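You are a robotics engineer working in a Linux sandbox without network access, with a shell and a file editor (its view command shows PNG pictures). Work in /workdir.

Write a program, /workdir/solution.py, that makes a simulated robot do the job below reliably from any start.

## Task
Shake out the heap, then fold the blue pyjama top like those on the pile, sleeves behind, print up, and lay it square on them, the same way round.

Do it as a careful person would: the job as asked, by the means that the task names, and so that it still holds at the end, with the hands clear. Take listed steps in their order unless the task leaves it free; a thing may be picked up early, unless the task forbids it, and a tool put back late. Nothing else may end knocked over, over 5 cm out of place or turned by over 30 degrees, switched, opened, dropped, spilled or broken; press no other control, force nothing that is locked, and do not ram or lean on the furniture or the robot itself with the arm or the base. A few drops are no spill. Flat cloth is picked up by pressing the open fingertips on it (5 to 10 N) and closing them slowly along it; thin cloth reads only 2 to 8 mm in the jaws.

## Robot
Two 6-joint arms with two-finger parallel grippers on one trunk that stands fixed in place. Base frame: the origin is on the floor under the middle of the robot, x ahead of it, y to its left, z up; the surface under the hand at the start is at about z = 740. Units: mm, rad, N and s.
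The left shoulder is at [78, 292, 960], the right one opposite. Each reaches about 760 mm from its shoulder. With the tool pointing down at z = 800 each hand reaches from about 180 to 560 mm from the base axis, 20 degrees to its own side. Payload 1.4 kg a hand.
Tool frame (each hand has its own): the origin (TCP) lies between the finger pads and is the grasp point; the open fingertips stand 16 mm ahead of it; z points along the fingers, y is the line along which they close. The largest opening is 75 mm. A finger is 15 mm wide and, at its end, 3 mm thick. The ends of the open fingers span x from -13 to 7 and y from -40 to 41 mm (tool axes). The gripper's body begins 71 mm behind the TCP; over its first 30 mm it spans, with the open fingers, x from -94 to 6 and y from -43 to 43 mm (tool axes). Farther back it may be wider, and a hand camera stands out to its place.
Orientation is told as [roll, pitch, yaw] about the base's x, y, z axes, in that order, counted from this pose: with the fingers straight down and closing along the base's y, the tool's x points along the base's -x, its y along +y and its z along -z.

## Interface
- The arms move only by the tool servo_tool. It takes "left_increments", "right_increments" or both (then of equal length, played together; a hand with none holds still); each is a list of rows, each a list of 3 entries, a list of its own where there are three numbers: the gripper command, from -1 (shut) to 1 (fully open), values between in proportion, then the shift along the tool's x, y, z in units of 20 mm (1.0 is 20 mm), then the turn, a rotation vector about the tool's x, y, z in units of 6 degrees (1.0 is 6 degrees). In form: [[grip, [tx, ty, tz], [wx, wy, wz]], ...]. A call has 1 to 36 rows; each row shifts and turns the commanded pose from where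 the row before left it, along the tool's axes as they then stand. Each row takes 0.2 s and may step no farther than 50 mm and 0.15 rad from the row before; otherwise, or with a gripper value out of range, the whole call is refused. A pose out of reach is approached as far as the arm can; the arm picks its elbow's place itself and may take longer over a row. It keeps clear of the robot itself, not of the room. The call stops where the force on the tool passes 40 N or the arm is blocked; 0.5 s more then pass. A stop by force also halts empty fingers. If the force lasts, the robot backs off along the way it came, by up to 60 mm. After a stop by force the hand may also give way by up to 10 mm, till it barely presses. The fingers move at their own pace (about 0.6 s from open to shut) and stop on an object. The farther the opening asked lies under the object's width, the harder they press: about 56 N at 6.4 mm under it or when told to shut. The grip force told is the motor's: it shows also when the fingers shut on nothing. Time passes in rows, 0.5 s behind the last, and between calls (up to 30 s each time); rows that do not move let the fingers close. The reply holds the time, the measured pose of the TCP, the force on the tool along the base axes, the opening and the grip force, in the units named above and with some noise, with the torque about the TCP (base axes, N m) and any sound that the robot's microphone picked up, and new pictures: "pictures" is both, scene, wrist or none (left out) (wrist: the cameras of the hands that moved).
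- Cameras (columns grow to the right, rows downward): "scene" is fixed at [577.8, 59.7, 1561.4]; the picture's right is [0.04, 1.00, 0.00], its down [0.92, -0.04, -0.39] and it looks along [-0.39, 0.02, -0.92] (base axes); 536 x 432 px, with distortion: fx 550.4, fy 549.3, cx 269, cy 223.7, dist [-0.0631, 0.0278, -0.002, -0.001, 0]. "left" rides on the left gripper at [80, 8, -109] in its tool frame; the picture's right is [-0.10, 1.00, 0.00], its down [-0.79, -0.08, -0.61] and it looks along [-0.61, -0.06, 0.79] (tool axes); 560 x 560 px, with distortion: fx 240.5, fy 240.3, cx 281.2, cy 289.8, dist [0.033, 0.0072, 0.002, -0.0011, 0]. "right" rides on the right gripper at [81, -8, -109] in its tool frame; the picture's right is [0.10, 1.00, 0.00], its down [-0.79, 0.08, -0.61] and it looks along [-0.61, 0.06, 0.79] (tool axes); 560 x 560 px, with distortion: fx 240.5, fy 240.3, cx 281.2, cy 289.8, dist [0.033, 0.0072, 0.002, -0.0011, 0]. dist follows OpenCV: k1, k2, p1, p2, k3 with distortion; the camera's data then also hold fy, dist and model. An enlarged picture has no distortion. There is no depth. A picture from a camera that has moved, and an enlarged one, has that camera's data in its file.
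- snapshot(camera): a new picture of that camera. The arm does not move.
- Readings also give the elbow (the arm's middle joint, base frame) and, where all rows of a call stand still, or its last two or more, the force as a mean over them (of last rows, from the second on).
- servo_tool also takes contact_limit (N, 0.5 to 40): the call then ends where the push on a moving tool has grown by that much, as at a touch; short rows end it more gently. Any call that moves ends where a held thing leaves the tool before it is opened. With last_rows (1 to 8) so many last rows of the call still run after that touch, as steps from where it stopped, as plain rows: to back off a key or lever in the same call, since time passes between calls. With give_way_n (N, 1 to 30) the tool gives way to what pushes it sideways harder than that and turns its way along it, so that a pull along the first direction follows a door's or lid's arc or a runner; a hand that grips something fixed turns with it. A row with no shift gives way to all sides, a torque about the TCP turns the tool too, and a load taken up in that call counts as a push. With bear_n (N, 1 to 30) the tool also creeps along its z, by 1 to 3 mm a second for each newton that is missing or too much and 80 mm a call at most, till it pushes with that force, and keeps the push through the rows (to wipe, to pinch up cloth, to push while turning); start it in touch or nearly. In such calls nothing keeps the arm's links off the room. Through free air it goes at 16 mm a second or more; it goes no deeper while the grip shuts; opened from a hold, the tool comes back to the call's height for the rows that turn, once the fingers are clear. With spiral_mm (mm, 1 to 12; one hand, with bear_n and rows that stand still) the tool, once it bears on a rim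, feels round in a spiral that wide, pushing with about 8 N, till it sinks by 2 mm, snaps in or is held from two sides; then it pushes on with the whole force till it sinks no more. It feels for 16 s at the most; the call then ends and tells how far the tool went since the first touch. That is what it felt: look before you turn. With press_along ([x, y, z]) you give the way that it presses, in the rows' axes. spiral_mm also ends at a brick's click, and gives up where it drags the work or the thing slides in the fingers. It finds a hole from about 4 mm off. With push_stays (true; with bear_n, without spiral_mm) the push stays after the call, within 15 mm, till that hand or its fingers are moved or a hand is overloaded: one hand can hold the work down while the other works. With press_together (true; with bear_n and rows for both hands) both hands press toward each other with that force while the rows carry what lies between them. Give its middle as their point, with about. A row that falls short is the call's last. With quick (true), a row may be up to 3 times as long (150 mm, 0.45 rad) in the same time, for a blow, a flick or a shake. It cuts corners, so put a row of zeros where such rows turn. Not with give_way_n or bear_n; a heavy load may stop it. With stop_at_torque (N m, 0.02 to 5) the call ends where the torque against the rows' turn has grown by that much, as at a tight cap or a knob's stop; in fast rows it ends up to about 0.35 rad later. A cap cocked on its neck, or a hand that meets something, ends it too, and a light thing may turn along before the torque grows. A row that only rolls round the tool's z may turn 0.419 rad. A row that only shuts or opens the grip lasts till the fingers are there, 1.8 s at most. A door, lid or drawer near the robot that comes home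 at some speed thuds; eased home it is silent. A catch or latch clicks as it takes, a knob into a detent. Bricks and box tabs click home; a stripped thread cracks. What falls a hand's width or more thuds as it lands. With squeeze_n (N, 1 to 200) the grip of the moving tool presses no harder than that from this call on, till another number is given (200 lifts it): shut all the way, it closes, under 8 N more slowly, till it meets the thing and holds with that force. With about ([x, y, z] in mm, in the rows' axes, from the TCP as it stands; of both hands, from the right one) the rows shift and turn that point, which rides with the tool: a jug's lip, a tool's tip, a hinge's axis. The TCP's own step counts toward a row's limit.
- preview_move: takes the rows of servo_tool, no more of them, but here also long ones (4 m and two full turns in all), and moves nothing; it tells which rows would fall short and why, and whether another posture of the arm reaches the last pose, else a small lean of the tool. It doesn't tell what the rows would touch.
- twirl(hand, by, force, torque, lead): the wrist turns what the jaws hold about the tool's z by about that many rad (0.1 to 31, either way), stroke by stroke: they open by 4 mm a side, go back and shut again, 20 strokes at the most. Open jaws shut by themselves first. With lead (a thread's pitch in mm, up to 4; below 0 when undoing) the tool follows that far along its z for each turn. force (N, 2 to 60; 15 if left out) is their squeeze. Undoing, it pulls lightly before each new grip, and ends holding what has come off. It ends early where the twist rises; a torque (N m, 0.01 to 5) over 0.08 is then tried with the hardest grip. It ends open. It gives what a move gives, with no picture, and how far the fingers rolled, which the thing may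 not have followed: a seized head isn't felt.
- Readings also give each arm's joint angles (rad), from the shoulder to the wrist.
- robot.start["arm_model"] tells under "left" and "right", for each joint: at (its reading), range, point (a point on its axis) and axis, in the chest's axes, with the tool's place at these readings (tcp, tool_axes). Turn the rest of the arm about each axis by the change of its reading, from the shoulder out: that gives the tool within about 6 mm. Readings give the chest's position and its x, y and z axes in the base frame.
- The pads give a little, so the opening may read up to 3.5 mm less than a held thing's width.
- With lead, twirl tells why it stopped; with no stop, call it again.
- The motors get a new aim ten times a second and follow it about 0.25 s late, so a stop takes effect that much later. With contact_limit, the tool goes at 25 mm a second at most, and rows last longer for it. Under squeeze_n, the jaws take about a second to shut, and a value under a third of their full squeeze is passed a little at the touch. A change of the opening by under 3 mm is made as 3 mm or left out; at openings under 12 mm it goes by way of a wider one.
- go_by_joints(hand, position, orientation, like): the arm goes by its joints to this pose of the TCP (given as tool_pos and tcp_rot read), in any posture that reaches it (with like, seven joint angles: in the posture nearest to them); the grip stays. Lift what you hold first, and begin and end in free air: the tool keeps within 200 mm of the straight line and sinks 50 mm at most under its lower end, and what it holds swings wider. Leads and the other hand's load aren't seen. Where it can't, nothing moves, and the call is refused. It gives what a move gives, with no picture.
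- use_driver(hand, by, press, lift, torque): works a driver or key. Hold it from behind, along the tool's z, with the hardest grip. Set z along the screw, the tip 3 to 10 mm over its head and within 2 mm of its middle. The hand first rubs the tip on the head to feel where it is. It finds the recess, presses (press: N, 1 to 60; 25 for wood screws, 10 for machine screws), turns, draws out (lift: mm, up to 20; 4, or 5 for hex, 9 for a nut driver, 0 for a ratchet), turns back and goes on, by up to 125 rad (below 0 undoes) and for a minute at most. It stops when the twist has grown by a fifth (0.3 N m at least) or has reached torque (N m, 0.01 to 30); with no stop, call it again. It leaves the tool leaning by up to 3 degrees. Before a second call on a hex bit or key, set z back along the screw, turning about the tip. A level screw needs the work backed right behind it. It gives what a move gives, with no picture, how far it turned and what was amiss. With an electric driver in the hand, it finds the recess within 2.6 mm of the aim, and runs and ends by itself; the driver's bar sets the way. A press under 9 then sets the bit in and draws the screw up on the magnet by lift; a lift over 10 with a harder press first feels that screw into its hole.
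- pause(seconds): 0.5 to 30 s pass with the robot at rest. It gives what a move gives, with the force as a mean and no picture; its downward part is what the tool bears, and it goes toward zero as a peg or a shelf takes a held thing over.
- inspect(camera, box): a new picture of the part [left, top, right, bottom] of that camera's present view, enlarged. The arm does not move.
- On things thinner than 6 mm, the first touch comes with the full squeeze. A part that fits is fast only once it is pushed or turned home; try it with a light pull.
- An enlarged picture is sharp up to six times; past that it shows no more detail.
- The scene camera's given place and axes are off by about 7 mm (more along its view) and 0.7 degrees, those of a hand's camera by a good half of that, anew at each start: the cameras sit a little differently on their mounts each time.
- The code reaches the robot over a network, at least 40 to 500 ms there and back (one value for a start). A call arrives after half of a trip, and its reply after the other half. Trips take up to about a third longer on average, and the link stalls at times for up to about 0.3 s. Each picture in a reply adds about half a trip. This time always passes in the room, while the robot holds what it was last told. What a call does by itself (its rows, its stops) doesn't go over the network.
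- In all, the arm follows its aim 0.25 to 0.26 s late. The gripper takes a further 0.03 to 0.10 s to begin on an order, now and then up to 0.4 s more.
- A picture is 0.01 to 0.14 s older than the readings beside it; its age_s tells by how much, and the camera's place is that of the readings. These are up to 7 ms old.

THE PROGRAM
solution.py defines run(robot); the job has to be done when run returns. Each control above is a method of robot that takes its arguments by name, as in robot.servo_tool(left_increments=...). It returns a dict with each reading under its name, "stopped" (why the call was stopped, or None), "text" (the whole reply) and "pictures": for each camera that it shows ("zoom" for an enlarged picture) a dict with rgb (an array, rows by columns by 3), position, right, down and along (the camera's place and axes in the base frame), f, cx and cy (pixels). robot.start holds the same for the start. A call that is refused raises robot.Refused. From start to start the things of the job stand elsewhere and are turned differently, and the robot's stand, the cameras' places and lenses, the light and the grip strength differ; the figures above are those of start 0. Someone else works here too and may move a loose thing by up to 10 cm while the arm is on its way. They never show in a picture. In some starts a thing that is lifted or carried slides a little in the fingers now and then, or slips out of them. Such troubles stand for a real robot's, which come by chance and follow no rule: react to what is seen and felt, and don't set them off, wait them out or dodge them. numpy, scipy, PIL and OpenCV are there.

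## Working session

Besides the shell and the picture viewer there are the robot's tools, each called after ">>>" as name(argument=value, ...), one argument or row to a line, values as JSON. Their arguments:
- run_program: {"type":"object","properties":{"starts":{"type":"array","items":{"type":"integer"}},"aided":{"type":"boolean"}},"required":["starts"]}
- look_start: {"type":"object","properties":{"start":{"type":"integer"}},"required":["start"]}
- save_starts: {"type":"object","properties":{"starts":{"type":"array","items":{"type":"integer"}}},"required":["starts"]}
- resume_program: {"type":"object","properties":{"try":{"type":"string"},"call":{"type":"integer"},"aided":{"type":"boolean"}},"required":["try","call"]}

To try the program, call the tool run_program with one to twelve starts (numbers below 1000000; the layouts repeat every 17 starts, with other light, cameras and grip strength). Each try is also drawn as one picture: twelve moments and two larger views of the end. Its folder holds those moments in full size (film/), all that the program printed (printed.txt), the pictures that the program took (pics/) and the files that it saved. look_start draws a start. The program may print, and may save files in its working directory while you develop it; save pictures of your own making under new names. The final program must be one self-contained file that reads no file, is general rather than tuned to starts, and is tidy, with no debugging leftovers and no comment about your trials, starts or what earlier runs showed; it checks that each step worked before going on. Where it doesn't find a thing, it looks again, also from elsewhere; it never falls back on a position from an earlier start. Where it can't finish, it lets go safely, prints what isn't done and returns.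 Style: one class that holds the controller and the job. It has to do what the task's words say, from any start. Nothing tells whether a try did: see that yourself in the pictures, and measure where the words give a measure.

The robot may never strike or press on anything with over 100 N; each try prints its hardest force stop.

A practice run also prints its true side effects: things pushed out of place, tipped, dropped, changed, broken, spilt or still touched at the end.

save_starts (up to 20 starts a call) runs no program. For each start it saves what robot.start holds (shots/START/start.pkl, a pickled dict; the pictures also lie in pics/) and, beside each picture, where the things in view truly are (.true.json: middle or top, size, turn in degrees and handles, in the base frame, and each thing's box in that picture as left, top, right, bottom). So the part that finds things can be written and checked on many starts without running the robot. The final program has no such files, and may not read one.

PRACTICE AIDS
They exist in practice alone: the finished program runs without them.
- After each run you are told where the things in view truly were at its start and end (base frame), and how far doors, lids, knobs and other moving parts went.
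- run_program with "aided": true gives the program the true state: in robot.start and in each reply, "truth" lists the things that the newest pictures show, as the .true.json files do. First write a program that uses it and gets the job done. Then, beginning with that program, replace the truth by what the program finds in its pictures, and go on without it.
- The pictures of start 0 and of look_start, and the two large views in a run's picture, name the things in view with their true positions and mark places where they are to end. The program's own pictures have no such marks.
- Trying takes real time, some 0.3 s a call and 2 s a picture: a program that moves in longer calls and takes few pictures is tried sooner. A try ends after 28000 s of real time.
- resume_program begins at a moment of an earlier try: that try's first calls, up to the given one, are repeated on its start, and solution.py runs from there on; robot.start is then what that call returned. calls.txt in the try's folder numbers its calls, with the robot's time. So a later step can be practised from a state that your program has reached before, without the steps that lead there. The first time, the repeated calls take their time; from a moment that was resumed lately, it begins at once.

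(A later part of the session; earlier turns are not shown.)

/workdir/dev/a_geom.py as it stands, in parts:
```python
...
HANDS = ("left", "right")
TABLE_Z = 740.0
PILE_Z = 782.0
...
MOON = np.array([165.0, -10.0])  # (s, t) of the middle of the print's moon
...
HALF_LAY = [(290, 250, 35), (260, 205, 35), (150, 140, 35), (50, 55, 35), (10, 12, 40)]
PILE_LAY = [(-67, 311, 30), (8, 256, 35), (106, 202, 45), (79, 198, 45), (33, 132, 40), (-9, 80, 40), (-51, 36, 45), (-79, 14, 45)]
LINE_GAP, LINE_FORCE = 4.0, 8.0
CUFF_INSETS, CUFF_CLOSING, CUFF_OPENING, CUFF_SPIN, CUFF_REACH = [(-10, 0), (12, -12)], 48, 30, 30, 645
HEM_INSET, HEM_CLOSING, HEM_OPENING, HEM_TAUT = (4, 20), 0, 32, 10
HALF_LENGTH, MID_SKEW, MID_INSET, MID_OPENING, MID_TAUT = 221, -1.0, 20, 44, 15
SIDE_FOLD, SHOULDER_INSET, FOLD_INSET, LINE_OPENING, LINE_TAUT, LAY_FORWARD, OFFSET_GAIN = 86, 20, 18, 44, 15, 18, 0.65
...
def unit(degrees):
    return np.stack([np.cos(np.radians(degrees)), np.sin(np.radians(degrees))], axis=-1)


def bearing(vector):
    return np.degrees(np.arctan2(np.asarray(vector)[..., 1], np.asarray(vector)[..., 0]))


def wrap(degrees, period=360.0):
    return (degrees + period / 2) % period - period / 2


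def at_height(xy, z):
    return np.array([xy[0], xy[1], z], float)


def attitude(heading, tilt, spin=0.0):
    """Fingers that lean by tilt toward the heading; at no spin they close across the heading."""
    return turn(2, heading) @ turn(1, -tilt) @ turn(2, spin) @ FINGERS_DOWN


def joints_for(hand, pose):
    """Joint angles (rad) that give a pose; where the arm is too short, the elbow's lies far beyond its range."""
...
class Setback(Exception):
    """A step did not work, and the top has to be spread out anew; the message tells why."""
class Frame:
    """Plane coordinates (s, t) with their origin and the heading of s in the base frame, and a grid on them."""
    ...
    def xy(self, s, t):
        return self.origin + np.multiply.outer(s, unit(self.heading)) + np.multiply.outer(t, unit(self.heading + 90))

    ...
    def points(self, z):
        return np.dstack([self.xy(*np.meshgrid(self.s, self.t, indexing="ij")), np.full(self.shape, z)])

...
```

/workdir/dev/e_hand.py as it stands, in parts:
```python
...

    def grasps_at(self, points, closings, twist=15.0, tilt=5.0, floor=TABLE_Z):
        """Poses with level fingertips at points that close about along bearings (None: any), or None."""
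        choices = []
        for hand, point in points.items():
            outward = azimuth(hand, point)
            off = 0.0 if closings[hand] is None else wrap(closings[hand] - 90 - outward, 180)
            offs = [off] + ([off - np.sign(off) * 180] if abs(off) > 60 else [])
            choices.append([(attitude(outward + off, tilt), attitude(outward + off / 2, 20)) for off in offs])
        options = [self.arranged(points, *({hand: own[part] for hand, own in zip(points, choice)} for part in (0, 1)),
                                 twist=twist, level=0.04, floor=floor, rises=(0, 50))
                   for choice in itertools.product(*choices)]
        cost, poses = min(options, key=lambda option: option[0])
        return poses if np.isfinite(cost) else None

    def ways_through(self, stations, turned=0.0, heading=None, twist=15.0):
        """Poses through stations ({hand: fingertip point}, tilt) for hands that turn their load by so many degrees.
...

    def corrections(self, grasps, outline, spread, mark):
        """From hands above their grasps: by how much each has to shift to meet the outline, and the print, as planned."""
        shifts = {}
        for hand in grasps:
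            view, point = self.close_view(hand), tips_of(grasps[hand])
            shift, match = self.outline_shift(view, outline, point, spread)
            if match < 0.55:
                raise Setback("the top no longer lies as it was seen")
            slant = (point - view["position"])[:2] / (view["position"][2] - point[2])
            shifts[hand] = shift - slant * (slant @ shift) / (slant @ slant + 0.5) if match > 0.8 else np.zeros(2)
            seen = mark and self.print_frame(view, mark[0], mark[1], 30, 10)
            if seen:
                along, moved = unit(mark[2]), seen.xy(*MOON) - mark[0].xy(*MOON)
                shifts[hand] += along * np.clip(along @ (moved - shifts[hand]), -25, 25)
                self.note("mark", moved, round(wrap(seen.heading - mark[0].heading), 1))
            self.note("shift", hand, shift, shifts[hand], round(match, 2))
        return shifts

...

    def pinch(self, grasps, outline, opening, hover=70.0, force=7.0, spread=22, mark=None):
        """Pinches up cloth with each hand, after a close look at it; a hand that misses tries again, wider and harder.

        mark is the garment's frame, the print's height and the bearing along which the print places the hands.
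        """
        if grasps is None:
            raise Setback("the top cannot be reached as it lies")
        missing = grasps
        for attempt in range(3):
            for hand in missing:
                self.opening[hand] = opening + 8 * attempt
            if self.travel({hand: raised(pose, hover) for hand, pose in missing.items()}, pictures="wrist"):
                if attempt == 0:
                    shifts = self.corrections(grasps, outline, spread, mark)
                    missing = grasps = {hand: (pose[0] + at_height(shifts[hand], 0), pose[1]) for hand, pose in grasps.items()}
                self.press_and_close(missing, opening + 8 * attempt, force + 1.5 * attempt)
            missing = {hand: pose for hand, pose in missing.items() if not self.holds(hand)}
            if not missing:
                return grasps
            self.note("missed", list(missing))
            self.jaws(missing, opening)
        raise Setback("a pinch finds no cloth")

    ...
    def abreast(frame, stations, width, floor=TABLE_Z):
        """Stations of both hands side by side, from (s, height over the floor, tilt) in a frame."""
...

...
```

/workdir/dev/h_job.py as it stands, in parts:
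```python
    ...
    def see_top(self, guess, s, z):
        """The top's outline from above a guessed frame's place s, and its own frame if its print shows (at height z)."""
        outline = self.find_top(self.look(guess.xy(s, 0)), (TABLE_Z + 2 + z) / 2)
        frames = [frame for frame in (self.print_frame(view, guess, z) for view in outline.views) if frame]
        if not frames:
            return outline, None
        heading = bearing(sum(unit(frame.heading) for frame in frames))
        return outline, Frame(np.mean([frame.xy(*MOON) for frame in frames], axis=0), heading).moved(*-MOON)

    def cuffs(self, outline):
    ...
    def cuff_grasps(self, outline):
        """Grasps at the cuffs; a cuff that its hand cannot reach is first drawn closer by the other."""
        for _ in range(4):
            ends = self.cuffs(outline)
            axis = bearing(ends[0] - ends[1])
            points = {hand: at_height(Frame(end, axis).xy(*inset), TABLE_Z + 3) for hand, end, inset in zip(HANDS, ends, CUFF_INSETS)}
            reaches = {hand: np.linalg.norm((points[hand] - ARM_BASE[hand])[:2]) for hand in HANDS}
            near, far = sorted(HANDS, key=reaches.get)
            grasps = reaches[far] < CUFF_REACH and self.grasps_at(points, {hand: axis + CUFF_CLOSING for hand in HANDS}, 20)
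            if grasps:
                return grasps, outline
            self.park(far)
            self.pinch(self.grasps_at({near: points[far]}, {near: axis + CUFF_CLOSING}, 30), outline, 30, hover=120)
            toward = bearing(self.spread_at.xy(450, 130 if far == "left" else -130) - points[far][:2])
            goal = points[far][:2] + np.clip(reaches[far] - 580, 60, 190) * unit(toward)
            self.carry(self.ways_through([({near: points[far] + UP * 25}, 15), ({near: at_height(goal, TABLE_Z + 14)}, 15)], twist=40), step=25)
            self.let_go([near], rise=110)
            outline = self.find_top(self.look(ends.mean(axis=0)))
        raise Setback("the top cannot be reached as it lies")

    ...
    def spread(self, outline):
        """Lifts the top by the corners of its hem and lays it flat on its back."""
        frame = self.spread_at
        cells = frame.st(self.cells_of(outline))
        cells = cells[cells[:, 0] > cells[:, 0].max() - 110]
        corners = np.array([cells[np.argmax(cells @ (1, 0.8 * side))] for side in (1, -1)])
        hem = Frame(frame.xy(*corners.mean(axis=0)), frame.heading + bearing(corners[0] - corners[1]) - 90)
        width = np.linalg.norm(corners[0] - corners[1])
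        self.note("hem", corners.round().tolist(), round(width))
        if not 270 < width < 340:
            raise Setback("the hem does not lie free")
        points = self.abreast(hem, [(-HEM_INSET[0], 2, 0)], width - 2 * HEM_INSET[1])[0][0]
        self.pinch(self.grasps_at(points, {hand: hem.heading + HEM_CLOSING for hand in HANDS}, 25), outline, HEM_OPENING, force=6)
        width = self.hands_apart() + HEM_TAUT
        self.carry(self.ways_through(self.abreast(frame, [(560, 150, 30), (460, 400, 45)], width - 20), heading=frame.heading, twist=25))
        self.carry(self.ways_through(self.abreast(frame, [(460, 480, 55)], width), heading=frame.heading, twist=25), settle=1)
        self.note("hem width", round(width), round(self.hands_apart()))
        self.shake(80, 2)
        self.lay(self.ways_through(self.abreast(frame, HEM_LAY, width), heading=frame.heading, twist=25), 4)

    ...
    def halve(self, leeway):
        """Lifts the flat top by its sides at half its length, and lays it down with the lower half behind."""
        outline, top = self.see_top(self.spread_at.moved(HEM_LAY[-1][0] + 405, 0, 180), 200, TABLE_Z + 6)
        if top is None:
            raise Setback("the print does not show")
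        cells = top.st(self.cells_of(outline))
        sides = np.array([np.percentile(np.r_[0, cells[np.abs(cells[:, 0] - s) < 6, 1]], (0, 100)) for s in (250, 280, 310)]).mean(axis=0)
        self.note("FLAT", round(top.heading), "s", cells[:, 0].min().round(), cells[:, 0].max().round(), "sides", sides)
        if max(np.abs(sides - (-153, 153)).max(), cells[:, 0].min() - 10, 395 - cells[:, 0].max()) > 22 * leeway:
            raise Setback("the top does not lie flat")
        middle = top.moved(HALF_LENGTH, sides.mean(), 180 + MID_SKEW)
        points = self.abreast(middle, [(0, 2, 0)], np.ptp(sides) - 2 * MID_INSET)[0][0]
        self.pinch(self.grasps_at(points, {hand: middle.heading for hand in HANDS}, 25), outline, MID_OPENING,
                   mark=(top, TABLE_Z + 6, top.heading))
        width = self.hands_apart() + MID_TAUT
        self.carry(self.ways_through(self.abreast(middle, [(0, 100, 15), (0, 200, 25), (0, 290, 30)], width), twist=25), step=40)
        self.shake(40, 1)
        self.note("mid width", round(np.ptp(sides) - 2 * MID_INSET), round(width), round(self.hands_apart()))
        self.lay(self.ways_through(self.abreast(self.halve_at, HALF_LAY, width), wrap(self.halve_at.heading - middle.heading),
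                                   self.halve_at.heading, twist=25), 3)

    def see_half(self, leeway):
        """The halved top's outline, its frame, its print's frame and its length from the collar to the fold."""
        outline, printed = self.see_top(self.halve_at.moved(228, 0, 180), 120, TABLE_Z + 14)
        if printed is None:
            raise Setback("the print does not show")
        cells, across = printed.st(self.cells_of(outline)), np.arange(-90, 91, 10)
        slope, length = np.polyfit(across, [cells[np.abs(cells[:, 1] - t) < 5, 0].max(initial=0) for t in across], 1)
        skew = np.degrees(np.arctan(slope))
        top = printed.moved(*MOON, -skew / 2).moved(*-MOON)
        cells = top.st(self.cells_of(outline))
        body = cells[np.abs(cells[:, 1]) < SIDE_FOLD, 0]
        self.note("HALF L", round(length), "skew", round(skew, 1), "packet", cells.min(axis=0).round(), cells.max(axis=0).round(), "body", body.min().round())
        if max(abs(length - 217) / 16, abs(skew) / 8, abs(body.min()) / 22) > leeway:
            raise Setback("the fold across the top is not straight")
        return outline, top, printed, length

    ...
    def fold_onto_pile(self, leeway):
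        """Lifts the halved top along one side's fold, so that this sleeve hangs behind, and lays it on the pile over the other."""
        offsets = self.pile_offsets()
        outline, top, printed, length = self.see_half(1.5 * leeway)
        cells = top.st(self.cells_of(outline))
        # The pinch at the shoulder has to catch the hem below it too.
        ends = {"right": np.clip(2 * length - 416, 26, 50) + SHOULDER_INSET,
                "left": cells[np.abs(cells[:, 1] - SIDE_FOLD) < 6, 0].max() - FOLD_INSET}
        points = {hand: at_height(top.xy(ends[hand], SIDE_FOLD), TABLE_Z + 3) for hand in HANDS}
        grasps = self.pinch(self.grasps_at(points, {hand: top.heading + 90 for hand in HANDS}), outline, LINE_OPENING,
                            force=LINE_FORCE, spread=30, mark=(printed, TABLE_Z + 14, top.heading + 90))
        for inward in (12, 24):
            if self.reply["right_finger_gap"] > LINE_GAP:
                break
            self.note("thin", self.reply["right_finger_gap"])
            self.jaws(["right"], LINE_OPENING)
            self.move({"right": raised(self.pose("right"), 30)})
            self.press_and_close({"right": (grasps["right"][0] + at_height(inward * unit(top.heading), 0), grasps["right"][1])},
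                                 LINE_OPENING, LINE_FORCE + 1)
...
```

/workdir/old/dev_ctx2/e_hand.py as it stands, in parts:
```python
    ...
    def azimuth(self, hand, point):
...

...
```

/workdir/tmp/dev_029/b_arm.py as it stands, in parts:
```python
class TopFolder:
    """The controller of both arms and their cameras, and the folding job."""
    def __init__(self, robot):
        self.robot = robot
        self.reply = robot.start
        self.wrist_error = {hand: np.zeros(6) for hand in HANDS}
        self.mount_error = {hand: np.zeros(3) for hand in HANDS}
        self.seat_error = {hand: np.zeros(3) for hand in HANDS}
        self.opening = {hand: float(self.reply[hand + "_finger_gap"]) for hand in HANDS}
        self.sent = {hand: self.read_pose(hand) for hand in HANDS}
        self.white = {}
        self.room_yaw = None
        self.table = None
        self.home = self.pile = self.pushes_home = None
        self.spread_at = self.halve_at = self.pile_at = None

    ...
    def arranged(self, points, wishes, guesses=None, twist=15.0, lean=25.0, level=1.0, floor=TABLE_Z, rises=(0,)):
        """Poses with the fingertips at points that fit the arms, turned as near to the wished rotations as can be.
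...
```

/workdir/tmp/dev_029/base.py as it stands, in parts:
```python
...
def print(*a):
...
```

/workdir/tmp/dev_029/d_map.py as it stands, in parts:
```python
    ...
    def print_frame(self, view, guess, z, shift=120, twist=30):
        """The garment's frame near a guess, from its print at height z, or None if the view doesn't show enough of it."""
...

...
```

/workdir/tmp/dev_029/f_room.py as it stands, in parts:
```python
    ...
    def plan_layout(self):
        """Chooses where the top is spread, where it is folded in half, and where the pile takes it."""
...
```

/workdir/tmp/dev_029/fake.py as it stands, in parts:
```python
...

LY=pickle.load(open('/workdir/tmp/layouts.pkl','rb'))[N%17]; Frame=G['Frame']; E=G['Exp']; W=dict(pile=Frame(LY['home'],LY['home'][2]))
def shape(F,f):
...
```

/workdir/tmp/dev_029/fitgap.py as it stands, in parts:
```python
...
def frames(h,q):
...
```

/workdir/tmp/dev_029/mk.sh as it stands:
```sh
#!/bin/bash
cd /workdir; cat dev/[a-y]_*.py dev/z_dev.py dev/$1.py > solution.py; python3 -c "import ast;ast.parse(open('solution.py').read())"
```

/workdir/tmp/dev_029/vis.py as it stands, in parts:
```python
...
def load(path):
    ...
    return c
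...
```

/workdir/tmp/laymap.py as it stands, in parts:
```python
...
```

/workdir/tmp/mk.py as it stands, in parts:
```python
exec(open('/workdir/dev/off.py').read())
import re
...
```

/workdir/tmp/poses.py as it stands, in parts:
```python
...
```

```bash
cd /workdir && python3 - <<'EOF'
def sub(path, old, new, count=1):
    s=open(path).read(); assert old in s, (path, old); open(path,'w').write(s.replace(old,new,count))
E='dev/e_hand.py'; H='dev/h_job.py'
sub(E,'''    def grasps_at(self, points, closings, twist=15.0, tilt=5.0, floor=TABLE_Z):
        """Poses with level fingertips at points that close about along bearings (None: any), or None."""
        choices = []
        for hand, point in points.items():
            outward = azimuth(hand, point)
            off = 0.0 if closings[hand] is None else wrap(closings[hand] - 90 - outward, 180)
            offs = [off] + ([off - np.sign(off) * 180] if abs(off) > 60 else [])
            choices.append([(attitude(outward + off, tilt), attitude(outward + off / 2, 20)) for off in offs])
        options = [self.arranged(points, *({hand: own[part] for hand, own in zip(points, choice)} for part in (0, 1)),
                                 twist=twist, level=0.04, floor=floor, rises=(0, 50))
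''','''    def grasps_at(self, points, closing, twist=15.0, either_way=True):
        """Poses with level fingertips at points that close about along a bearing, or None."""
        choices = []
        for hand, point in points.items():
            outward = azimuth(hand, point)
            off = wrap(closing - 90 - outward, 180 if either_way else 360)
            offs = [off] + ([off - np.sign(off) * 180] if either_way and abs(off) > 60 else [])
            choices.append([(attitude(outward + off, 5), attitude(outward + off / 2, 20)) for off in offs])
        options = [self.arranged(points, *({hand: own[part] for hand, own in zip(points, choice)} for part in (0, 1)),
                                 twist=twist, level=0.04, rises=(0, 50))
''')
sub(E,'''    def corrections(self, grasps, outline, spread, mark):
        """From hands above their grasps: by how much each has to shift to meet the outline, and the print, as planned."""''',
'''    def corrections(self, grasps, outline, spread, by_print):
        """From hands above their grasps: by how much each has to shift to meet the outline as planned.

        Along the bearing by_print, each goes by where its own camera saw the print.
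        """''')
sub(E,'''            seen = mark and self.print_frame(view, mark[0], mark[1], 30, 10)
            if seen:
                along, moved = unit(mark[2]), seen.xy(*MOON) - mark[0].xy(*MOON)
                shifts[hand] += along * np.clip(along @ (moved - shifts[hand]), -25, 25)
                self.note("mark", moved, round(wrap(seen.heading - mark[0].heading), 1))
''','''            if by_print is not None:
                shifts[hand] += unit(by_print) * (unit(by_print) @ (self.print_offsets.get(hand, 0) - shifts[hand]))
''')
sub(E,'''spread=22, mark=None):
        """Pinches up cloth with each hand, after a close look at it; a hand that misses tries again, wider and harder.

        mark is the garment's frame, the print's height and the bearing along which the print places the hands.
        """''','''spread=22, by_print=None):
        """Pinches up cloth with each hand, after a close look at it; a hand that misses tries again, wider and harder."""''')
sub(E,"spread, mark)","spread, by_print)")
sub(H,'''        frames = [frame for frame in (self.print_frame(view, guess, z) for view in outline.views) if frame]
        if not frames:
            return outline, None
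        heading = bearing(sum(unit(frame.heading) for frame in frames))
        return outline, Frame(np.mean([frame.xy(*MOON) for frame in frames], axis=0), heading).moved(*-MOON)
''','''        frames = {view["camera"]: frame for view in outline.views if (frame := self.print_frame(view, guess, z))}
        if not frames:
            raise Setback("the print does not show")
        moon = np.mean([frame.xy(*MOON) for frame in frames.values()], axis=0)
        self.print_offsets = {hand: np.clip(frame.xy(*MOON) - moon, -20, 20) for hand, frame in frames.items()}
        return outline, Frame(moon, bearing(sum(unit(frame.heading) for frame in frames.values()))).moved(*-MOON)
''')
sub(H,'''and its own frame if its print shows (at height z)''','''and its own frame, from its print at height z''')
sub(H,'''        if top is None:
            raise Setback("the print does not show")
''','')
sub(H,'''        if printed is None:
            raise Setback("the print does not show")
''','')
sub(H,"self.grasps_at(points, {hand: axis + CUFF_CLOSING for hand in HANDS}, 20)","self.grasps_at(points, axis + CUFF_CLOSING, 20)")
sub(H,"{near: axis + CUFF_CLOSING}, 30)","axis + CUFF_CLOSING, 30)")
sub(H,"{hand: hem.heading + HEM_CLOSING for hand in HANDS}, 25)","hem.heading + HEM_CLOSING, 25)")
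sub(H,'''self.grasps_at(points, {hand: middle.heading for hand in HANDS}, 25), outline, MID_OPENING,
                   mark=(top, TABLE_Z + 6, top.heading))''','''self.grasps_at(points, middle.heading + 180, 25, either_way=False), outline, MID_OPENING, by_print=top.heading)''')
sub(H,'''self.grasps_at(points, {hand: top.heading + 90 for hand in HANDS}), outline, LINE_OPENING,
                            force=LINE_FORCE, spread=30, mark=(printed, TABLE_Z + 14, top.heading + 90))''','''self.grasps_at(points, top.heading + 90), outline, LINE_OPENING, force=LINE_FORCE, spread=30,
                            by_print=top.heading + 90)''')
sub(H,"its frame, its print's frame and its length","its frame and its length")
sub(H,"return outline, top, printed, length","return outline, top, length")
sub(H,"outline, top, printed, length = self","outline, top, length = self")
sub('dev/b_arm.py',"        self.white = {}\n","        self.white, self.print_offsets = {}, {}\n")
EOF
bash dev/mk.sh exp15; export OMP_NUM_THREADS=1; python3 tmp/poses.py 0 halve & python3 tmp/poses.py 2 halve > tmp/p2.txt; wait; cat tmp/p2.txt; python3 tmp/poses.py 9 halve
```

```text
halve t 61
   l [498. 129. 840.] tilt 11 to  -20 close  173 slope -11 | r [ 494. -149.  841.] tilt 12 to   26 close  174 slope -10 | 101
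   l [498. 129. 941.] tilt 20 to  -23 close  174 slope -20 | r [ 494. -149.  942.] tilt 21 to   23 close  172 slope -18 | 117
   l [ 498.  129. 1031.] tilt 25 to  -24 close  175 slope -24 | r [ 494. -149. 1032.] tilt 26 to   23 close  171 slope -22 | 125
halve t 64
   l [745.  62. 991.] tilt 66 to  -25 close  138 slope -65 | r [517. -98. 992.] tilt 27 to  -11 close  144 slope -25 | 84
   l [728.  86. 947.] tilt 58 to  -30 close  129 slope -56 | r [499. -74. 946.] tilt 27 to  -23 close  135 slope -26 | 78
   l [665. 177. 881.] tilt 41 to  -42 close  123 slope -40 | r [436.  16. 882.] tilt 31 to  -29 close  121 slope -27 | 76
   l [608. 258. 796.] tilt 40 to  -43 close  122 slope -39 | r [379.  98. 799.] tilt 35 to  -23 close  105 slope -23 | 96
   l [585. 291. 753.] tilt 35 to  -53 close  120 slope -35 | r [356. 131. 756.] tilt 33 to  -15 close  110 slope -20 | 96
0 t 140 gap [ 15. 114.] pushes 0 []
halve t 64
   l [502. 115. 840.] tilt 11 to  -21 close  172 slope -11 | r [ 490. -164.  841.] tilt 12 to   24 close  173 slope -10 | 102
   l [502. 115. 941.] tilt 20 to  -25 close  173 slope -20 | r [ 490. -164.  942.] tilt 21 to   21 close  171 slope -18 | 117
   l [ 502.  115. 1031.] tilt 25 to  -25 close  174 slope -24 | r [ 490. -164. 1032.] tilt 26 to   21 close  170 slope -22 | 125
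halve t 68
   l [707. -37. 992.] tilt 67 to  -32 close  122 slope -64 | r [ 462. -170.  991.] tilt 25 to  -42 close  125 slope -24 | 65
   l [693. -10. 947.] tilt 58 to  -37 close  119 slope -56 | r [ 447. -144.  946.] tilt 26 to  -48 close  120 slope -26 | 64
   l [640.  86. 881.] tilt 40 to  -49 close  115 slope -39 | r [395. -47. 881.] tilt 29 to  -54 close  111 slope -28 | 45
   l [592. 174. 795.] tilt 31 to  -59 close  114 slope -31 | r [347.  40. 796.] tilt 29 to  -52 close  108 slope -27 | 61
   l [573. 209. 752.] tilt 34 to  -61 close  113 slope -34 | r [328.  75. 754.] tilt 30 to  -42 close  106 slope -27 | 74
2 t 151 gap [ 21. 124.] pushes 0 []
halve t 76
   l [558. 236. 840.] tilt 12 to   -3 close  167 slope -11 | r [524. -45. 842.] tilt 14 to   39 close  167 slope  -9 | 103
   l [558. 236. 940.] tilt 20 to   -6 close  167 slope -20 | r [524. -45. 942.] tilt 22 to   34 close  165 slope -15 | 114
   l [ 558.  236. 1030.] tilt 25 to   -7 close  167 slope -25 | r [ 524.  -45. 1033.] tilt 32 to   33 close  164 slope -22 | 124
halve t 79
   l [723. 227. 992.] tilt 55 to  -21 close  129 slope -51 | r [515.  36. 995.] tilt 46 to   -1 close  124 slope -31 | 113
   l [703. 249. 947.] tilt 53 to  -22 close  129 slope -49 | r [494.  58. 949.] tilt 44 to   -4 close  123 slope -30 | 102
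   l [629. 330. 881.] tilt 36 to  -38 close  126 slope -35 | r [420. 139. 885.] tilt 41 to    2 close  121 slope -22 | 57
   l [561. 404. 795.] tilt 30 to  -55 close  125 slope -30 | r [352. 213. 800.] tilt 37 to   17 close  132 slope -17 | 45
   l [534. 433. 752.] tilt 32 to  -50 close  125 slope -32 | r [325. 242. 755.] tilt 25 to   70 close -161 slope -16 | 90
9 t 154 gap [ 29. 137.] pushes 0 []
```

```bash
cd /workdir && cat > tmp/twists.py <<'EOF'
exec(open('/workdir/dev/off.py').read())
LY=pickle.load(open('tmp/layouts.pkl','rb'))
for k in eval(sys.argv[1]):
    s=TopFolder.__new__(TopFolder); s.wrist_error={h:np.zeros(6) for h in HANDS}; s.table=LY[k]['table']; h=LY[k]['home']; s.home=Frame(h,h[2]); s.plan_layout()
    print(k,'half',s.halve_at.moved(114,0).origin.round(),round(s.halve_at.heading),'pile',s.pile_at.origin.round(),round(s.pile_at.heading))
    def show(ways,head):
        for h,w in ways.items(): print('    ',h[0],*['| twist %3.0f fwd %3.0f side %3.0f'%(wrap(bearing(p[1][:,1])-head,180),np.degrees(np.arcsin(p[1][:2,2]@unit(head))),np.degrees(np.arcsin(p[1][:2,2]@unit(head+90)))) for p in w])
    try:
        mid=s.spread_at.moved(496,0); g=s.grasps_at(s.abreast(mid,[(0,2,0)],266)[0][0],mid.heading+180,25,False); s.aim=lambda h:g[h]
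        show(s.ways_through(s.abreast(s.halve_at,HALF_LAY,285),wrap(s.halve_at.heading-mid.heading),s.halve_at.heading,twist=HALF_TWIST),s.halve_at.heading)
        top=s.halve_at.moved(222,0,180); g=s.grasps_at({h:at_height(top.xy(a,SIDE_FOLD),743) for h,a in (('left',202),('right',48))},top.heading+90)
        show({h:[g[h]] for h in g},top.heading-90); ac=s.pile_at.moved(5,0,90)
        w=s.ways_through(s.abreast(ac,[(-80,345,30)],172,PILE_Z),wrap(ac.heading-top.heading+90),twist=25); g={h:w[h][0] for h in w}
        w=s.ways_through(s.abreast(ac,PILE_LAY,172,PILE_Z),heading=ac.heading,twist=25); show({h:[w[h][i] for i in (2,4,5,6,7)] for h in w},ac.heading)
    except Exception as e: print('   ',repr(e))
EOF
sed -i 's/^LINE_GAP, LINE_FORCE = 4.0, 8.0/LINE_GAP, LINE_FORCE, HALF_TWIST = 4.0, 8.0, 12/' dev/a_geom.py; sed -i 's/self.halve_at.heading, twist=25), 3)/self.halve_at.heading, twist=HALF_TWIST), 3)/' dev/h_job.py; export OMP_NUM_THREADS=1; python3 tmp/twists.py '[0,2,3,6,7]' > tmp/p1.txt & python3 tmp/twists.py '[1,9,16,5,8]' > tmp/p2.txt; wait; cat tmp/p1.txt tmp/p2.txt
```

```text
0 half [530. 126.] -55 pile [ 450. -270.] -66
     l | twist -30 fwd  50 side  32 | twist -12 fwd  43 side  30 | twist  -8 fwd  37 side  12 | twist  -8 fwd  31 side   2 | twist  -9 fwd  34 side   1
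     r | twist  32 fwd   5 side  22 | twist   7 fwd  15 side  19 | twist  -5 fwd  25 side  12 | twist  -5 fwd  23 side  16 | twist  -6 fwd  24 side  20
     l | twist   1 fwd   0 side -11
     r | twist -17 fwd   9 side  29
     l | twist  19 fwd  33 side -37 | twist  14 fwd  30 side -31 | twist  11 fwd  27 side -28 | twist  12 fwd  31 side -26 | twist  13 fwd  22 side -26
     r | twist  -3 fwd  34 side  -5 | twist  -6 fwd  36 side   3 | twist -14 fwd  36 side   7 | twist -22 fwd  35 side  10 | twist -24 fwd  32 side   8
2 half [500.  51.] -61 pile [ 435. -255.] -80
     l | twist  -7 fwd  53 side  28 | twist  -8 fwd  51 side  22 | twist  -8 fwd  40 side   8 | twist  -8 fwd  31 side   1 | twist  -9 fwd  35 side   1
     r | twist  -4 fwd  28 side   7 | twist  -5 fwd  30 side   2 | twist  -5 fwd  30 side   2 | twist  -5 fwd  29 side   5 | twist  -6 fwd  28 side  10
     l | twist   1 fwd   0 side -20
     r | twist  -2 fwd   1 side  20
     l | twist  33 fwd  35 side -35 | twist  33 fwd  33 side -23 | twist  31 fwd  30 side -20 | twist  31 fwd  30 side -20 | twist  32 fwd  27 side -22
     r | twist  18 fwd  31 side  -8 | twist  14 fwd  36 side   1 | twist  10 fwd  40 side   4 | twist   7 fwd  41 side   3 | twist   3 fwd  30 side   4
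3 half [530. 126.] -55 pile [ 450. -240.] -68
     l | twist -30 fwd  50 side  32 | twist -12 fwd  43 side  30 | twist  -8 fwd  37 side  12 | twist  -8 fwd  31 side   2 | twist  -9 fwd  34 side   1
     r | twist  32 fwd   5 side  22 | twist   7 fwd  15 side  19 | twist  -5 fwd  25 side  12 | twist  -5 fwd  23 side  16 | twist  -6 fwd  24 side  20
     l | twist   1 fwd   0 side -11
     r | twist -17 fwd   9 side  29
     l | twist  26 fwd  36 side -31 | twist  21 fwd  31 side -25 | twist  18 fwd  28 side -22 | twist  19 fwd  29 side -20 | twist  19 fwd  28 side -20
     r | twist -16 fwd  36 side  -1 | twist -16 fwd  37 side   6 | twist -16 fwd  38 side  10 | twist -18 fwd  40 side  14 | twist -23 fwd  38 side  15
6 half [530. 126.] -55 pile [ 465. -210.] -60
     l | twist -30 fwd  50 side  32 | twist -12 fwd  43 side  30 | twist  -8 fwd  37 side  12 | twist  -8 fwd  31 side   2 | twist  -9 fwd  34 side   1
     r | twist  32 fwd   5 side  22 | twist   7 fwd  15 side  19 | twist  -5 fwd  25 side  12 | twist  -5 fwd  23 side  16 | twist  -6 fwd  24 side  20
     l | twist   1 fwd   0 side -11
     r | twist -17 fwd   9 side  29
     l | twist  57 fwd  43 side -24 | twist  55 fwd  36 side -20 | twist  54 fwd  32 side -18 | twist  56 fwd  34 side -19 | twist  57 fwd  38 side -19
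     r | twist -10 fwd  38 side   1 | twist -10 fwd  38 side   8 | twist -13 fwd  37 side  10 | twist -19 fwd  39 side  11 | twist -22 fwd  35 side  11
7 half [545. 156.] -53 pile [ 465. -180.] -57
     l | twist  63 fwd  55 side  24 | twist  -6 fwd  53 side  22 | twist  -8 fwd  42 side  10 | twist  -9 fwd  32 side   2 | twist  -9 fwd  34 side   1
     r | twist  11 fwd  15 side  26 | twist  -2 fwd  22 side  20 | twist  -5 fwd  26 side  18 | twist  -6 fwd  22 side  21 | twist  -6 fwd  22 side  25
     l | twist  13 fwd   4 side -18
     r | twist -35 fwd  19 side  27
     l | twist  28 fwd  34 side -25 | twist  25 fwd  32 side -19 | twist  24 fwd  33 side -16 | twist  24 fwd  34 side -16 | twist  24 fwd  34 side -16
     r | twist -58 fwd  38 side   2 | twist -57 fwd  37 side  10 | twist -57 fwd  36 side  12 | twist -57 fwd  36 side  12 | twist -61 fwd  38 side  11
1 half [ 440. -114.] -107 pile [ 420. -390.] -84
     l | twist -78 fwd  35 side  55 | twist -78 fwd  35 side  55 | twist -78 fwd  35 side  55 | twist -65 fwd  60 side  29 | twist -28 fwd  53 side  27
     r | twist -51 fwd  12 side  14 | twist -51 fwd  13 side  14 | twist -51 fwd  12 side  14 | twist -49 fwd   8 side   6 | twist -49 fwd   2 side   3
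     l | twist   1 fwd   0 side -20
     r | twist  -1 fwd   0 side  20
     l | twist  20 fwd  33 side -54 | twist  13 fwd  36 side -43 | twist  11 fwd  38 side -38 | twist -25 fwd  16 side -45 | twist  -3 fwd  13 side -42
     r | twist  -7 fwd  27 side  -9 | twist  -7 fwd  30 side  -7 | twist  -7 fwd  30 side  -6 | twist -14 fwd  38 side  -4 | twist -16 fwd  28 side  -4
9 half [500. 261.] -48 pile [525. -60.] -46
     l | twist  39 fwd  47 side  18 | twist  -6 fwd  45 side  16 | twist  -6 fwd  34 side   6 | twist  -6 fwd  32 side  -5 | twist  -7 fwd  34 side  -1
     r | twist  11 fwd   8 side  35 | twist  -6 fwd  24 side  29 | twist  -6 fwd  22 side  30 | twist  -6 fwd  16 side  33 | twist  -7 fwd   2 side  29
     l | twist   1 fwd   0 side  -7
     r | twist -32 fwd  24 side  40
     l | twist   7 fwd  30 side -19 | twist   2 fwd  32 side -15 | twist  -1 fwd  42 side  -8 | twist  -0 fwd  44 side  -9 | twist  -3 fwd  41 side -10
     r | twist -64 fwd  53 side   2 | twist -62 fwd  39 side  13 | twist -64 fwd  32 side  10 | twist -64 fwd  38 side   9 | twist -65 fwd  33 side   3
16 half [485.   6.] -70 pile [ 450. -300.] -69
     l | twist -52 fwd  57 side  30 | twist -52 fwd  57 side  23 | twist -53 fwd  45 side  11 | twist -54 fwd  35 side   4 | twist -56 fwd  37 side   3
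     r | twist -36 fwd  30 side   5 | twist -37 fwd  31 side   4 | twist -38 fwd  31 side   3 | twist -38 fwd  30 side   3 | twist -40 fwd  32 side   7
     l | twist   1 fwd   0 side -20
     r | twist  -2 fwd   1 side  20
     l | twist  10 fwd  28 side -44 | twist  11 fwd  31 side -35 | twist  11 fwd  33 side -31 | twist  14 fwd  28 side -31 | twist  15 fwd  20 side -34
     r | twist  -1 fwd  22 side -13 | twist  -5 fwd  26 side  -2 | twist -12 fwd  28 side   3 | twist -21 fwd  37 side   5 | twist -18 fwd  42 side  -4
5 half [530. 126.] -55 pile [ 450. -240.] -68
     l | twist -30 fwd  50 side  32 | twist -12 fwd  43 side  30 | twist  -8 fwd  37 side  12 | twist  -8 fwd  31 side   2 | twist  -9 fwd  34 side   1
     r | twist  32 fwd   5 side  22 | twist   7 fwd  15 side  19 | twist  -5 fwd  25 side  12 | twist  -5 fwd  23 side  16 | twist  -6 fwd  24 side  20
     l | twist   1 fwd   0 side -11
     r | twist -17 fwd   9 side  29
     l | twist  26 fwd  36 side -31 | twist  21 fwd  31 side -25 | twist  18 fwd  28 side -22 | twist  19 fwd  29 side -20 | twist  19 fwd  28 side -20
     r | twist -16 fwd  36 side  -1 | twist -16 fwd  37 side   6 | twist -16 fwd  38 side  10 | twist -18 fwd  40 side  14 | twist -23 fwd  38 side  15
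8 half [530. 126.] -55 pile [ 465. -225.] -62
     l | twist -30 fwd  50 side  32 | twist -12 fwd  43 side  30 | twist  -8 fwd  37 side  12 | twist  -8 fwd  31 side   2 | twist  -9 fwd  34 side   1
     r | twist  32 fwd   5 side  22 | twist   7 fwd  15 side  19 | twist  -5 fwd  25 side  12 | twist  -5 fwd  23 side  16 | twist  -6 fwd  24 side  20
     l | twist   1 fwd   0 side -11
     r | twist -17 fwd   9 side  29
     l | twist  23 fwd   9 side -44 | twist  29 fwd  21 side -28 | twist  28 fwd  22 side -24 | twist  28 fwd  21 side -24 | twist  26 fwd  22 side -21
     r | twist -11 fwd  22 side -12 | twist -12 fwd  32 side  -3 | twist -13 fwd  37 side   3 | twist -15 fwd  39 side   4 | twist -22 fwd  47 side   6
```

```bash
cd /workdir && cat > tmp/tw2.py <<'EOF'
exec(open('/workdir/dev/off.py').read())
LY=pickle.load(open('tmp/layouts.pkl','rb'))
for k in eval(sys.argv[1]):
    s=TopFolder.__new__(TopFolder); s.wrist_error={h:np.zeros(6) for h in HANDS}; s.table=LY[k]['table']; h=LY[k]['home']; s.home=Frame(h,h[2]); s.plan_layout()
    for dh in (-8,0,8):
        mid=s.spread_at.moved(496,0,dh); g=s.grasps_at(s.abreast(mid,[(0,2,0)],266)[0][0],mid.heading+180,25,False)
        print(k,mid.origin.round(),round(mid.heading),[(h,round(wrap(bearing(p[1][:,1])-mid.heading-180)),round(np.degrees(np.arccos(-p[1][2,2]))),np.degrees(joints_for(h,p)).round()) for h,p in g.items()])
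EOF
OMP_NUM_THREADS=1 python3 tmp/tw2.py '[0,16,1,7,9]'
```

```text
0 [496. -10.] -8 [('left', -6, 7, array([-19.,  61.,  63.,  57.,  97.,  95.])), ('right', -4, 7, array([23., 52., 79., 45., 96., 55.]))]
0 [496. -10.] 0 [('left', -6, 7, array([-20.,  56.,  73.,  53.,  96., 103.])), ('right', -4, 7, array([22., 56., 73., 49., 96., 64.]))]
0 [496. -10.] 8 [('left', -7, 7, array([-21.,  52.,  80.,  50.,  96., 112.])), ('right', -5, 7, array([21., 60., 65., 53., 96., 72.]))]
16 [541. -55.] -7 [('left', -37, 29, array([-30.,  70.,  46.,  55., 118.,  73.])), ('right', -4, 7, array([16., 60., 65., 52., 96., 63.]))]
16 [541. -55.] 1 [('left', -48, 17, array([-26.,  69.,  46.,  59., 106.,  69.])), ('right', -32, 17, array([ 12.,  57.,  71.,  41., 103.,  46.]))]
16 [541. -55.] 9 [('left', -19, 9, array([-25.,  68.,  48.,  66.,  99., 105.])), ('right', -13, 10, array([14., 69., 46., 62., 99., 72.]))]
1 [ 481. -235.] -4 [('left', -71, 38, array([-50.,  72.,  45.,  43., 123.,  60.])), ('right', -46, 19, array([-12.,  41., 102.,  26., 105.,  51.]))]
1 [ 481. -235.] 4 [('left', -75, 37, array([-51.,  72.,  45.,  47., 124.,  67.])), ('right', -49, 19, array([-11.,  44.,  95.,  30., 106.,  55.]))]
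1 [ 481. -235.] 12 [('left', -78, 36, array([-53.,  71.,  45.,  51., 124.,  74.])), ('right', -53, 19, array([-11.,  48.,  88.,  34., 107.,  58.]))]
7 [496. -25.] -9 [('left', -6, 7, array([-21.,  63.,  59.,  59.,  97.,  95.])), ('right', -4, 7, array([21., 51., 82., 43., 96., 56.]))]
7 [496. -25.] -1 [('left', -6, 7, array([-21.,  58.,  69.,  55.,  96., 104.])), ('right', -4, 7, array([20., 54., 76., 47., 96., 64.]))]
7 [496. -25.] 7 [('left', -7, 7, array([-22.,  54.,  77.,  52.,  96., 112.])), ('right', -5, 7, array([20., 58., 69., 51., 96., 72.]))]
9 [541.  95.] -14 [('left', -19, 12, array([ -8.,  69.,  46.,  60., 100.,  64.])), ('right', -10, 12, array([31., 68., 48., 54., 97., 34.]))]
9 [541.  95.] -6 [('left', -5, 7, array([-6., 65., 55., 59., 97., 85.])), ('right', -5, 17, array([ 28.,  69.,  46.,  54., 103.,  50.]))]
9 [541.  95.] 2 [('left', -48, 19, array([-11.,  53.,  78.,  38., 106.,  53.])), ('right', -30, 19, array([ 27.,  69.,  46.,  49., 101.,  33.]))]
```

```bash
cd /workdir && sed -i 's/mid.heading+180,25,False)/mid.heading+180,15,sys.argv[2]=="1")/' tmp/tw2.py && OMP_NUM_THREADS=1 python3 tmp/tw2.py '[16,1,9]' 1 > tmp/p1.txt & cd /workdir; sleep 1; OMP_NUM_THREADS=1 python3 tmp/tw2.py '[16,1,9]' 0; wait; cat tmp/p1.txt; OMP_NUM_THREADS=1 python3 tmp/laymap.py '[1,16,9,2,7,0]'
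```

```text
16 [541. -55.] -7 [('left', -33, 34, array([-31.,  71.,  45.,  57., 123.,  79.])), ('right', -2, 7, array([16., 60., 65., 52., 96., 66.]))]
16 [541. -55.] 1 [('left', -26, 13, array([-25.,  69.,  46.,  62., 102.,  90.])), ('right', -5, 11, array([ 14.,  63.,  59.,  55., 100.,  72.]))]
16 [541. -55.] 9 [('left', -31, 16, array([-27.,  69.,  46.,  66., 106.,  96.])), ('right', -21, 16, array([ 12.,  65.,  55.,  54., 105.,  65.]))]
1 [ 481. -235.] -4 [('left', -67, 36, array([-49.,  72.,  45.,  44., 120.,  65.])), ('right', -45, 20, array([-12.,  41., 102.,  25., 106.,  51.]))]
1 [ 481. -235.] 4 [('left', -71, 50, array([-55.,  75.,  43.,  48., 138.,  73.])), ('right', -2, 7, array([-6., 49., 86., 46., 97., 99.]))]
1 [ 481. -235.] 12 [('left', -75, 36, array([-53.,  71.,  45.,  52., 124.,  79.])), ('right', -51, 19, array([-11.,  48.,  87.,  35., 107.,  61.]))]
9 [541.  95.] -14 [('left', -8, 13, array([ -8.,  69.,  46.,  62., 103.,  76.])), ('right', -4, 13, array([31., 68., 49., 54., 98., 40.]))]
9 [541.  95.] -6 [('left', -2, 7, array([-6., 64., 56., 60., 97., 88.])), ('right', -2, 17, array([ 28.,  69.,  46.,  54., 104.,  53.]))]
9 [541.  95.] 2 [('left', -2, 7, array([-6., 59., 67., 55., 97., 96.])), ('right', -5, 25, array([ 25.,  70.,  46.,  52., 112.,  60.]))]
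16 [541. -55.] -7 [('left', -173, 26, array([-20.,  70.,  46.,  55.,  66., -67.])), ('right', -2, 7, array([16., 60., 65., 52., 96., 66.]))]
16 [541. -55.] 1 [('left', -178, 15, array([-24.,  69.,  46.,  58.,  77., -62.])), ('right', -2, 7, array([15., 64., 56., 58., 96., 74.]))]
16 [541. -55.] 9 [('left', -177, 10, array([-27.,  67.,  50.,  56.,  82., -51.])), ('right', -4, 10, array([ 14.,  69.,  46.,  63., 100.,  81.]))]
1 [ 481. -235.] -4 [('left', -174, 33, array([-39.,  71.,  45.,  41.,  66., -45.])), ('right', -178, 7, array([-12.,  46.,  91.,  41.,  83., -80.]))]
1 [ 481. -235.] 4 [('left', -177, 26, array([-42.,  70.,  46.,  44.,  73., -38.])), ('right', -178, 7, array([-11.,  50.,  84.,  44.,  84., -72.]))]
1 [ 481. -235.] 12 [('left', -179, 22, array([-44.,  70.,  46.,  46.,  79., -30.])), ('right', -178, 7, array([-10.,  54.,  77.,  47.,  84., -65.]))]
9 [541.  95.] -14 [('left', -8, 13, array([ -8.,  69.,  46.,  62., 103.,  76.])), ('right', -4, 13, array([31., 68., 49., 54., 98., 40.]))]
9 [541.  95.] -6 [('left', -178, 7, array([-11.,  65.,  55.,  59.,  83., -83.])), ('right', -2, 17, array([ 28.,  69.,  46.,  54., 104.,  53.]))]
9 [541.  95.] 2 [('left', -178, 7, array([-11.,  60.,  65.,  54.,  84., -75.])), ('right', -5, 25, array([ 25.,  70.,  46.,  52., 112.,  60.]))]
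```

View /workdir/tmp/a.png

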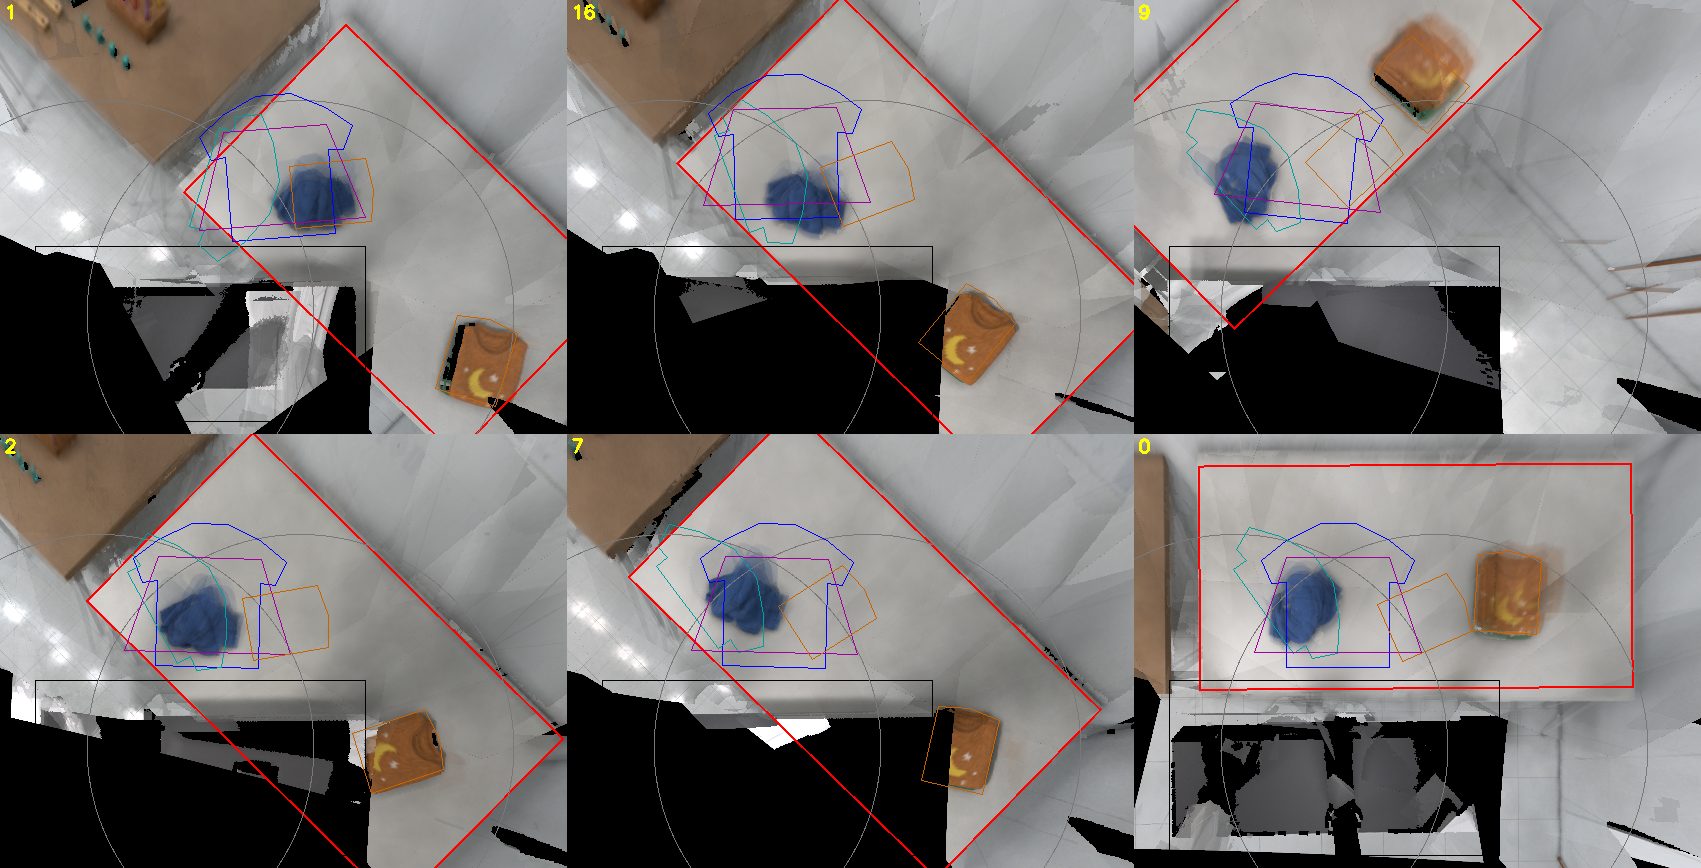

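```bash
cd /workdir && python3 - <<'EOF'
def sub(path, old, new, count=1):
    s=open(path).read(); assert old in s, (path, old); open(path,'w').write(s.replace(old,new,count))
E='dev/e_hand.py'; H='dev/h_job.py'
sub(E,'''twist=15.0, either_way=True):
        """Poses with level fingertips at points that close about along a bearing, or None."""''','''twist=15.0, reversal=0.0):
        """Poses with level fingertips at points that close about along a bearing, or None.

        reversal is what it costs a hand to point its y axis against the bearing.
        """''')
sub(E,'''            off = wrap(closing - 90 - outward, 180 if either_way else 360)
            offs = [off] + ([off - np.sign(off) * 180] if either_way and abs(off) > 60 else [])
''','''            off = wrap(closing - 90 - outward, 180)
            offs = [off] + ([off - np.sign(off) * 180] if abs(off) > 55 else [])
''')
sub(E,'''        cost, poses = min(options, key=lambda option: option[0])
''','''        cost, poses = min(options, key=lambda option: option[0] + reversal * sum(
            rotation[:2, 1] @ unit(closing) < 0 for _, rotation in option[1].values()))
''')
sub(H,"middle.heading + 180, 25, either_way=False)","middle.heading + 180, reversal=1.2)")
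EOF
sed -i 's/mid.heading+180,15,sys.argv\[2\]=="1")/mid.heading+180,15,1.2)/' tmp/tw2.py; export OMP_NUM_THREADS=1; python3 tmp/tw2.py '[0,16,9]'; bash dev/mk.sh exp15;  (for n in 0 9 ; do python3 dev/fake.py $n; done) & (for n in 16 4; do python3 dev/fake.py $n; done); wait
```

```text
0 [496. -10.] -8 [('left', -2, 7, array([-19.,  60.,  64.,  57.,  97.,  99.])), ('right', -1, 7, array([23., 52., 79., 45., 96., 58.]))]
0 [496. -10.] 0 [('left', -3, 7, array([-20.,  56.,  73.,  53.,  96., 107.])), ('right', -2, 7, array([22., 56., 73., 49., 96., 66.]))]
0 [496. -10.] 8 [('left', -9, 11, array([-23.,  53.,  77.,  54., 100., 112.])), ('right', -6, 11, array([ 20.,  58.,  68.,  51., 101.,  72.]))]
16 [541. -55.] -7 [('left', -173, 26, array([-20.,  70.,  46.,  55.,  66., -67.])), ('right', -2, 7, array([16., 60., 65., 52., 96., 66.]))]
16 [541. -55.] 1 [('left', -178, 15, array([-24.,  69.,  46.,  58.,  77., -62.])), ('right', -2, 7, array([15., 64., 56., 58., 96., 74.]))]
16 [541. -55.] 9 [('left', -177, 10, array([-27.,  67.,  50.,  56.,  82., -51.])), ('right', -4, 10, array([ 14.,  69.,  46.,  63., 100.,  81.]))]
9 [541.  95.] -14 [('left', -8, 13, array([ -8.,  69.,  46.,  62., 103.,  76.])), ('right', -4, 13, array([31., 68., 49., 54., 98., 40.]))]
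9 [541.  95.] -6 [('left', -2, 7, array([-6., 64., 56., 60., 97., 88.])), ('right', -2, 17, array([ 28.,  69.,  46.,  54., 104.,  53.]))]
9 [541.  95.] 2 [('left', -2, 7, array([-6., 59., 67., 55., 97., 96.])), ('right', -5, 25, array([ 25.,  70.,  46.,  52., 112.,  60.]))]
0 t 140 gap [ 15. 114.] pushes 0 []
16 t 145 gap [ 27. 119.] pushes 0 []
9 t 152 gap [ 29. 136.] pushes 0 []
4 t 140 gap [ 25. 114.] pushes 0 []
```

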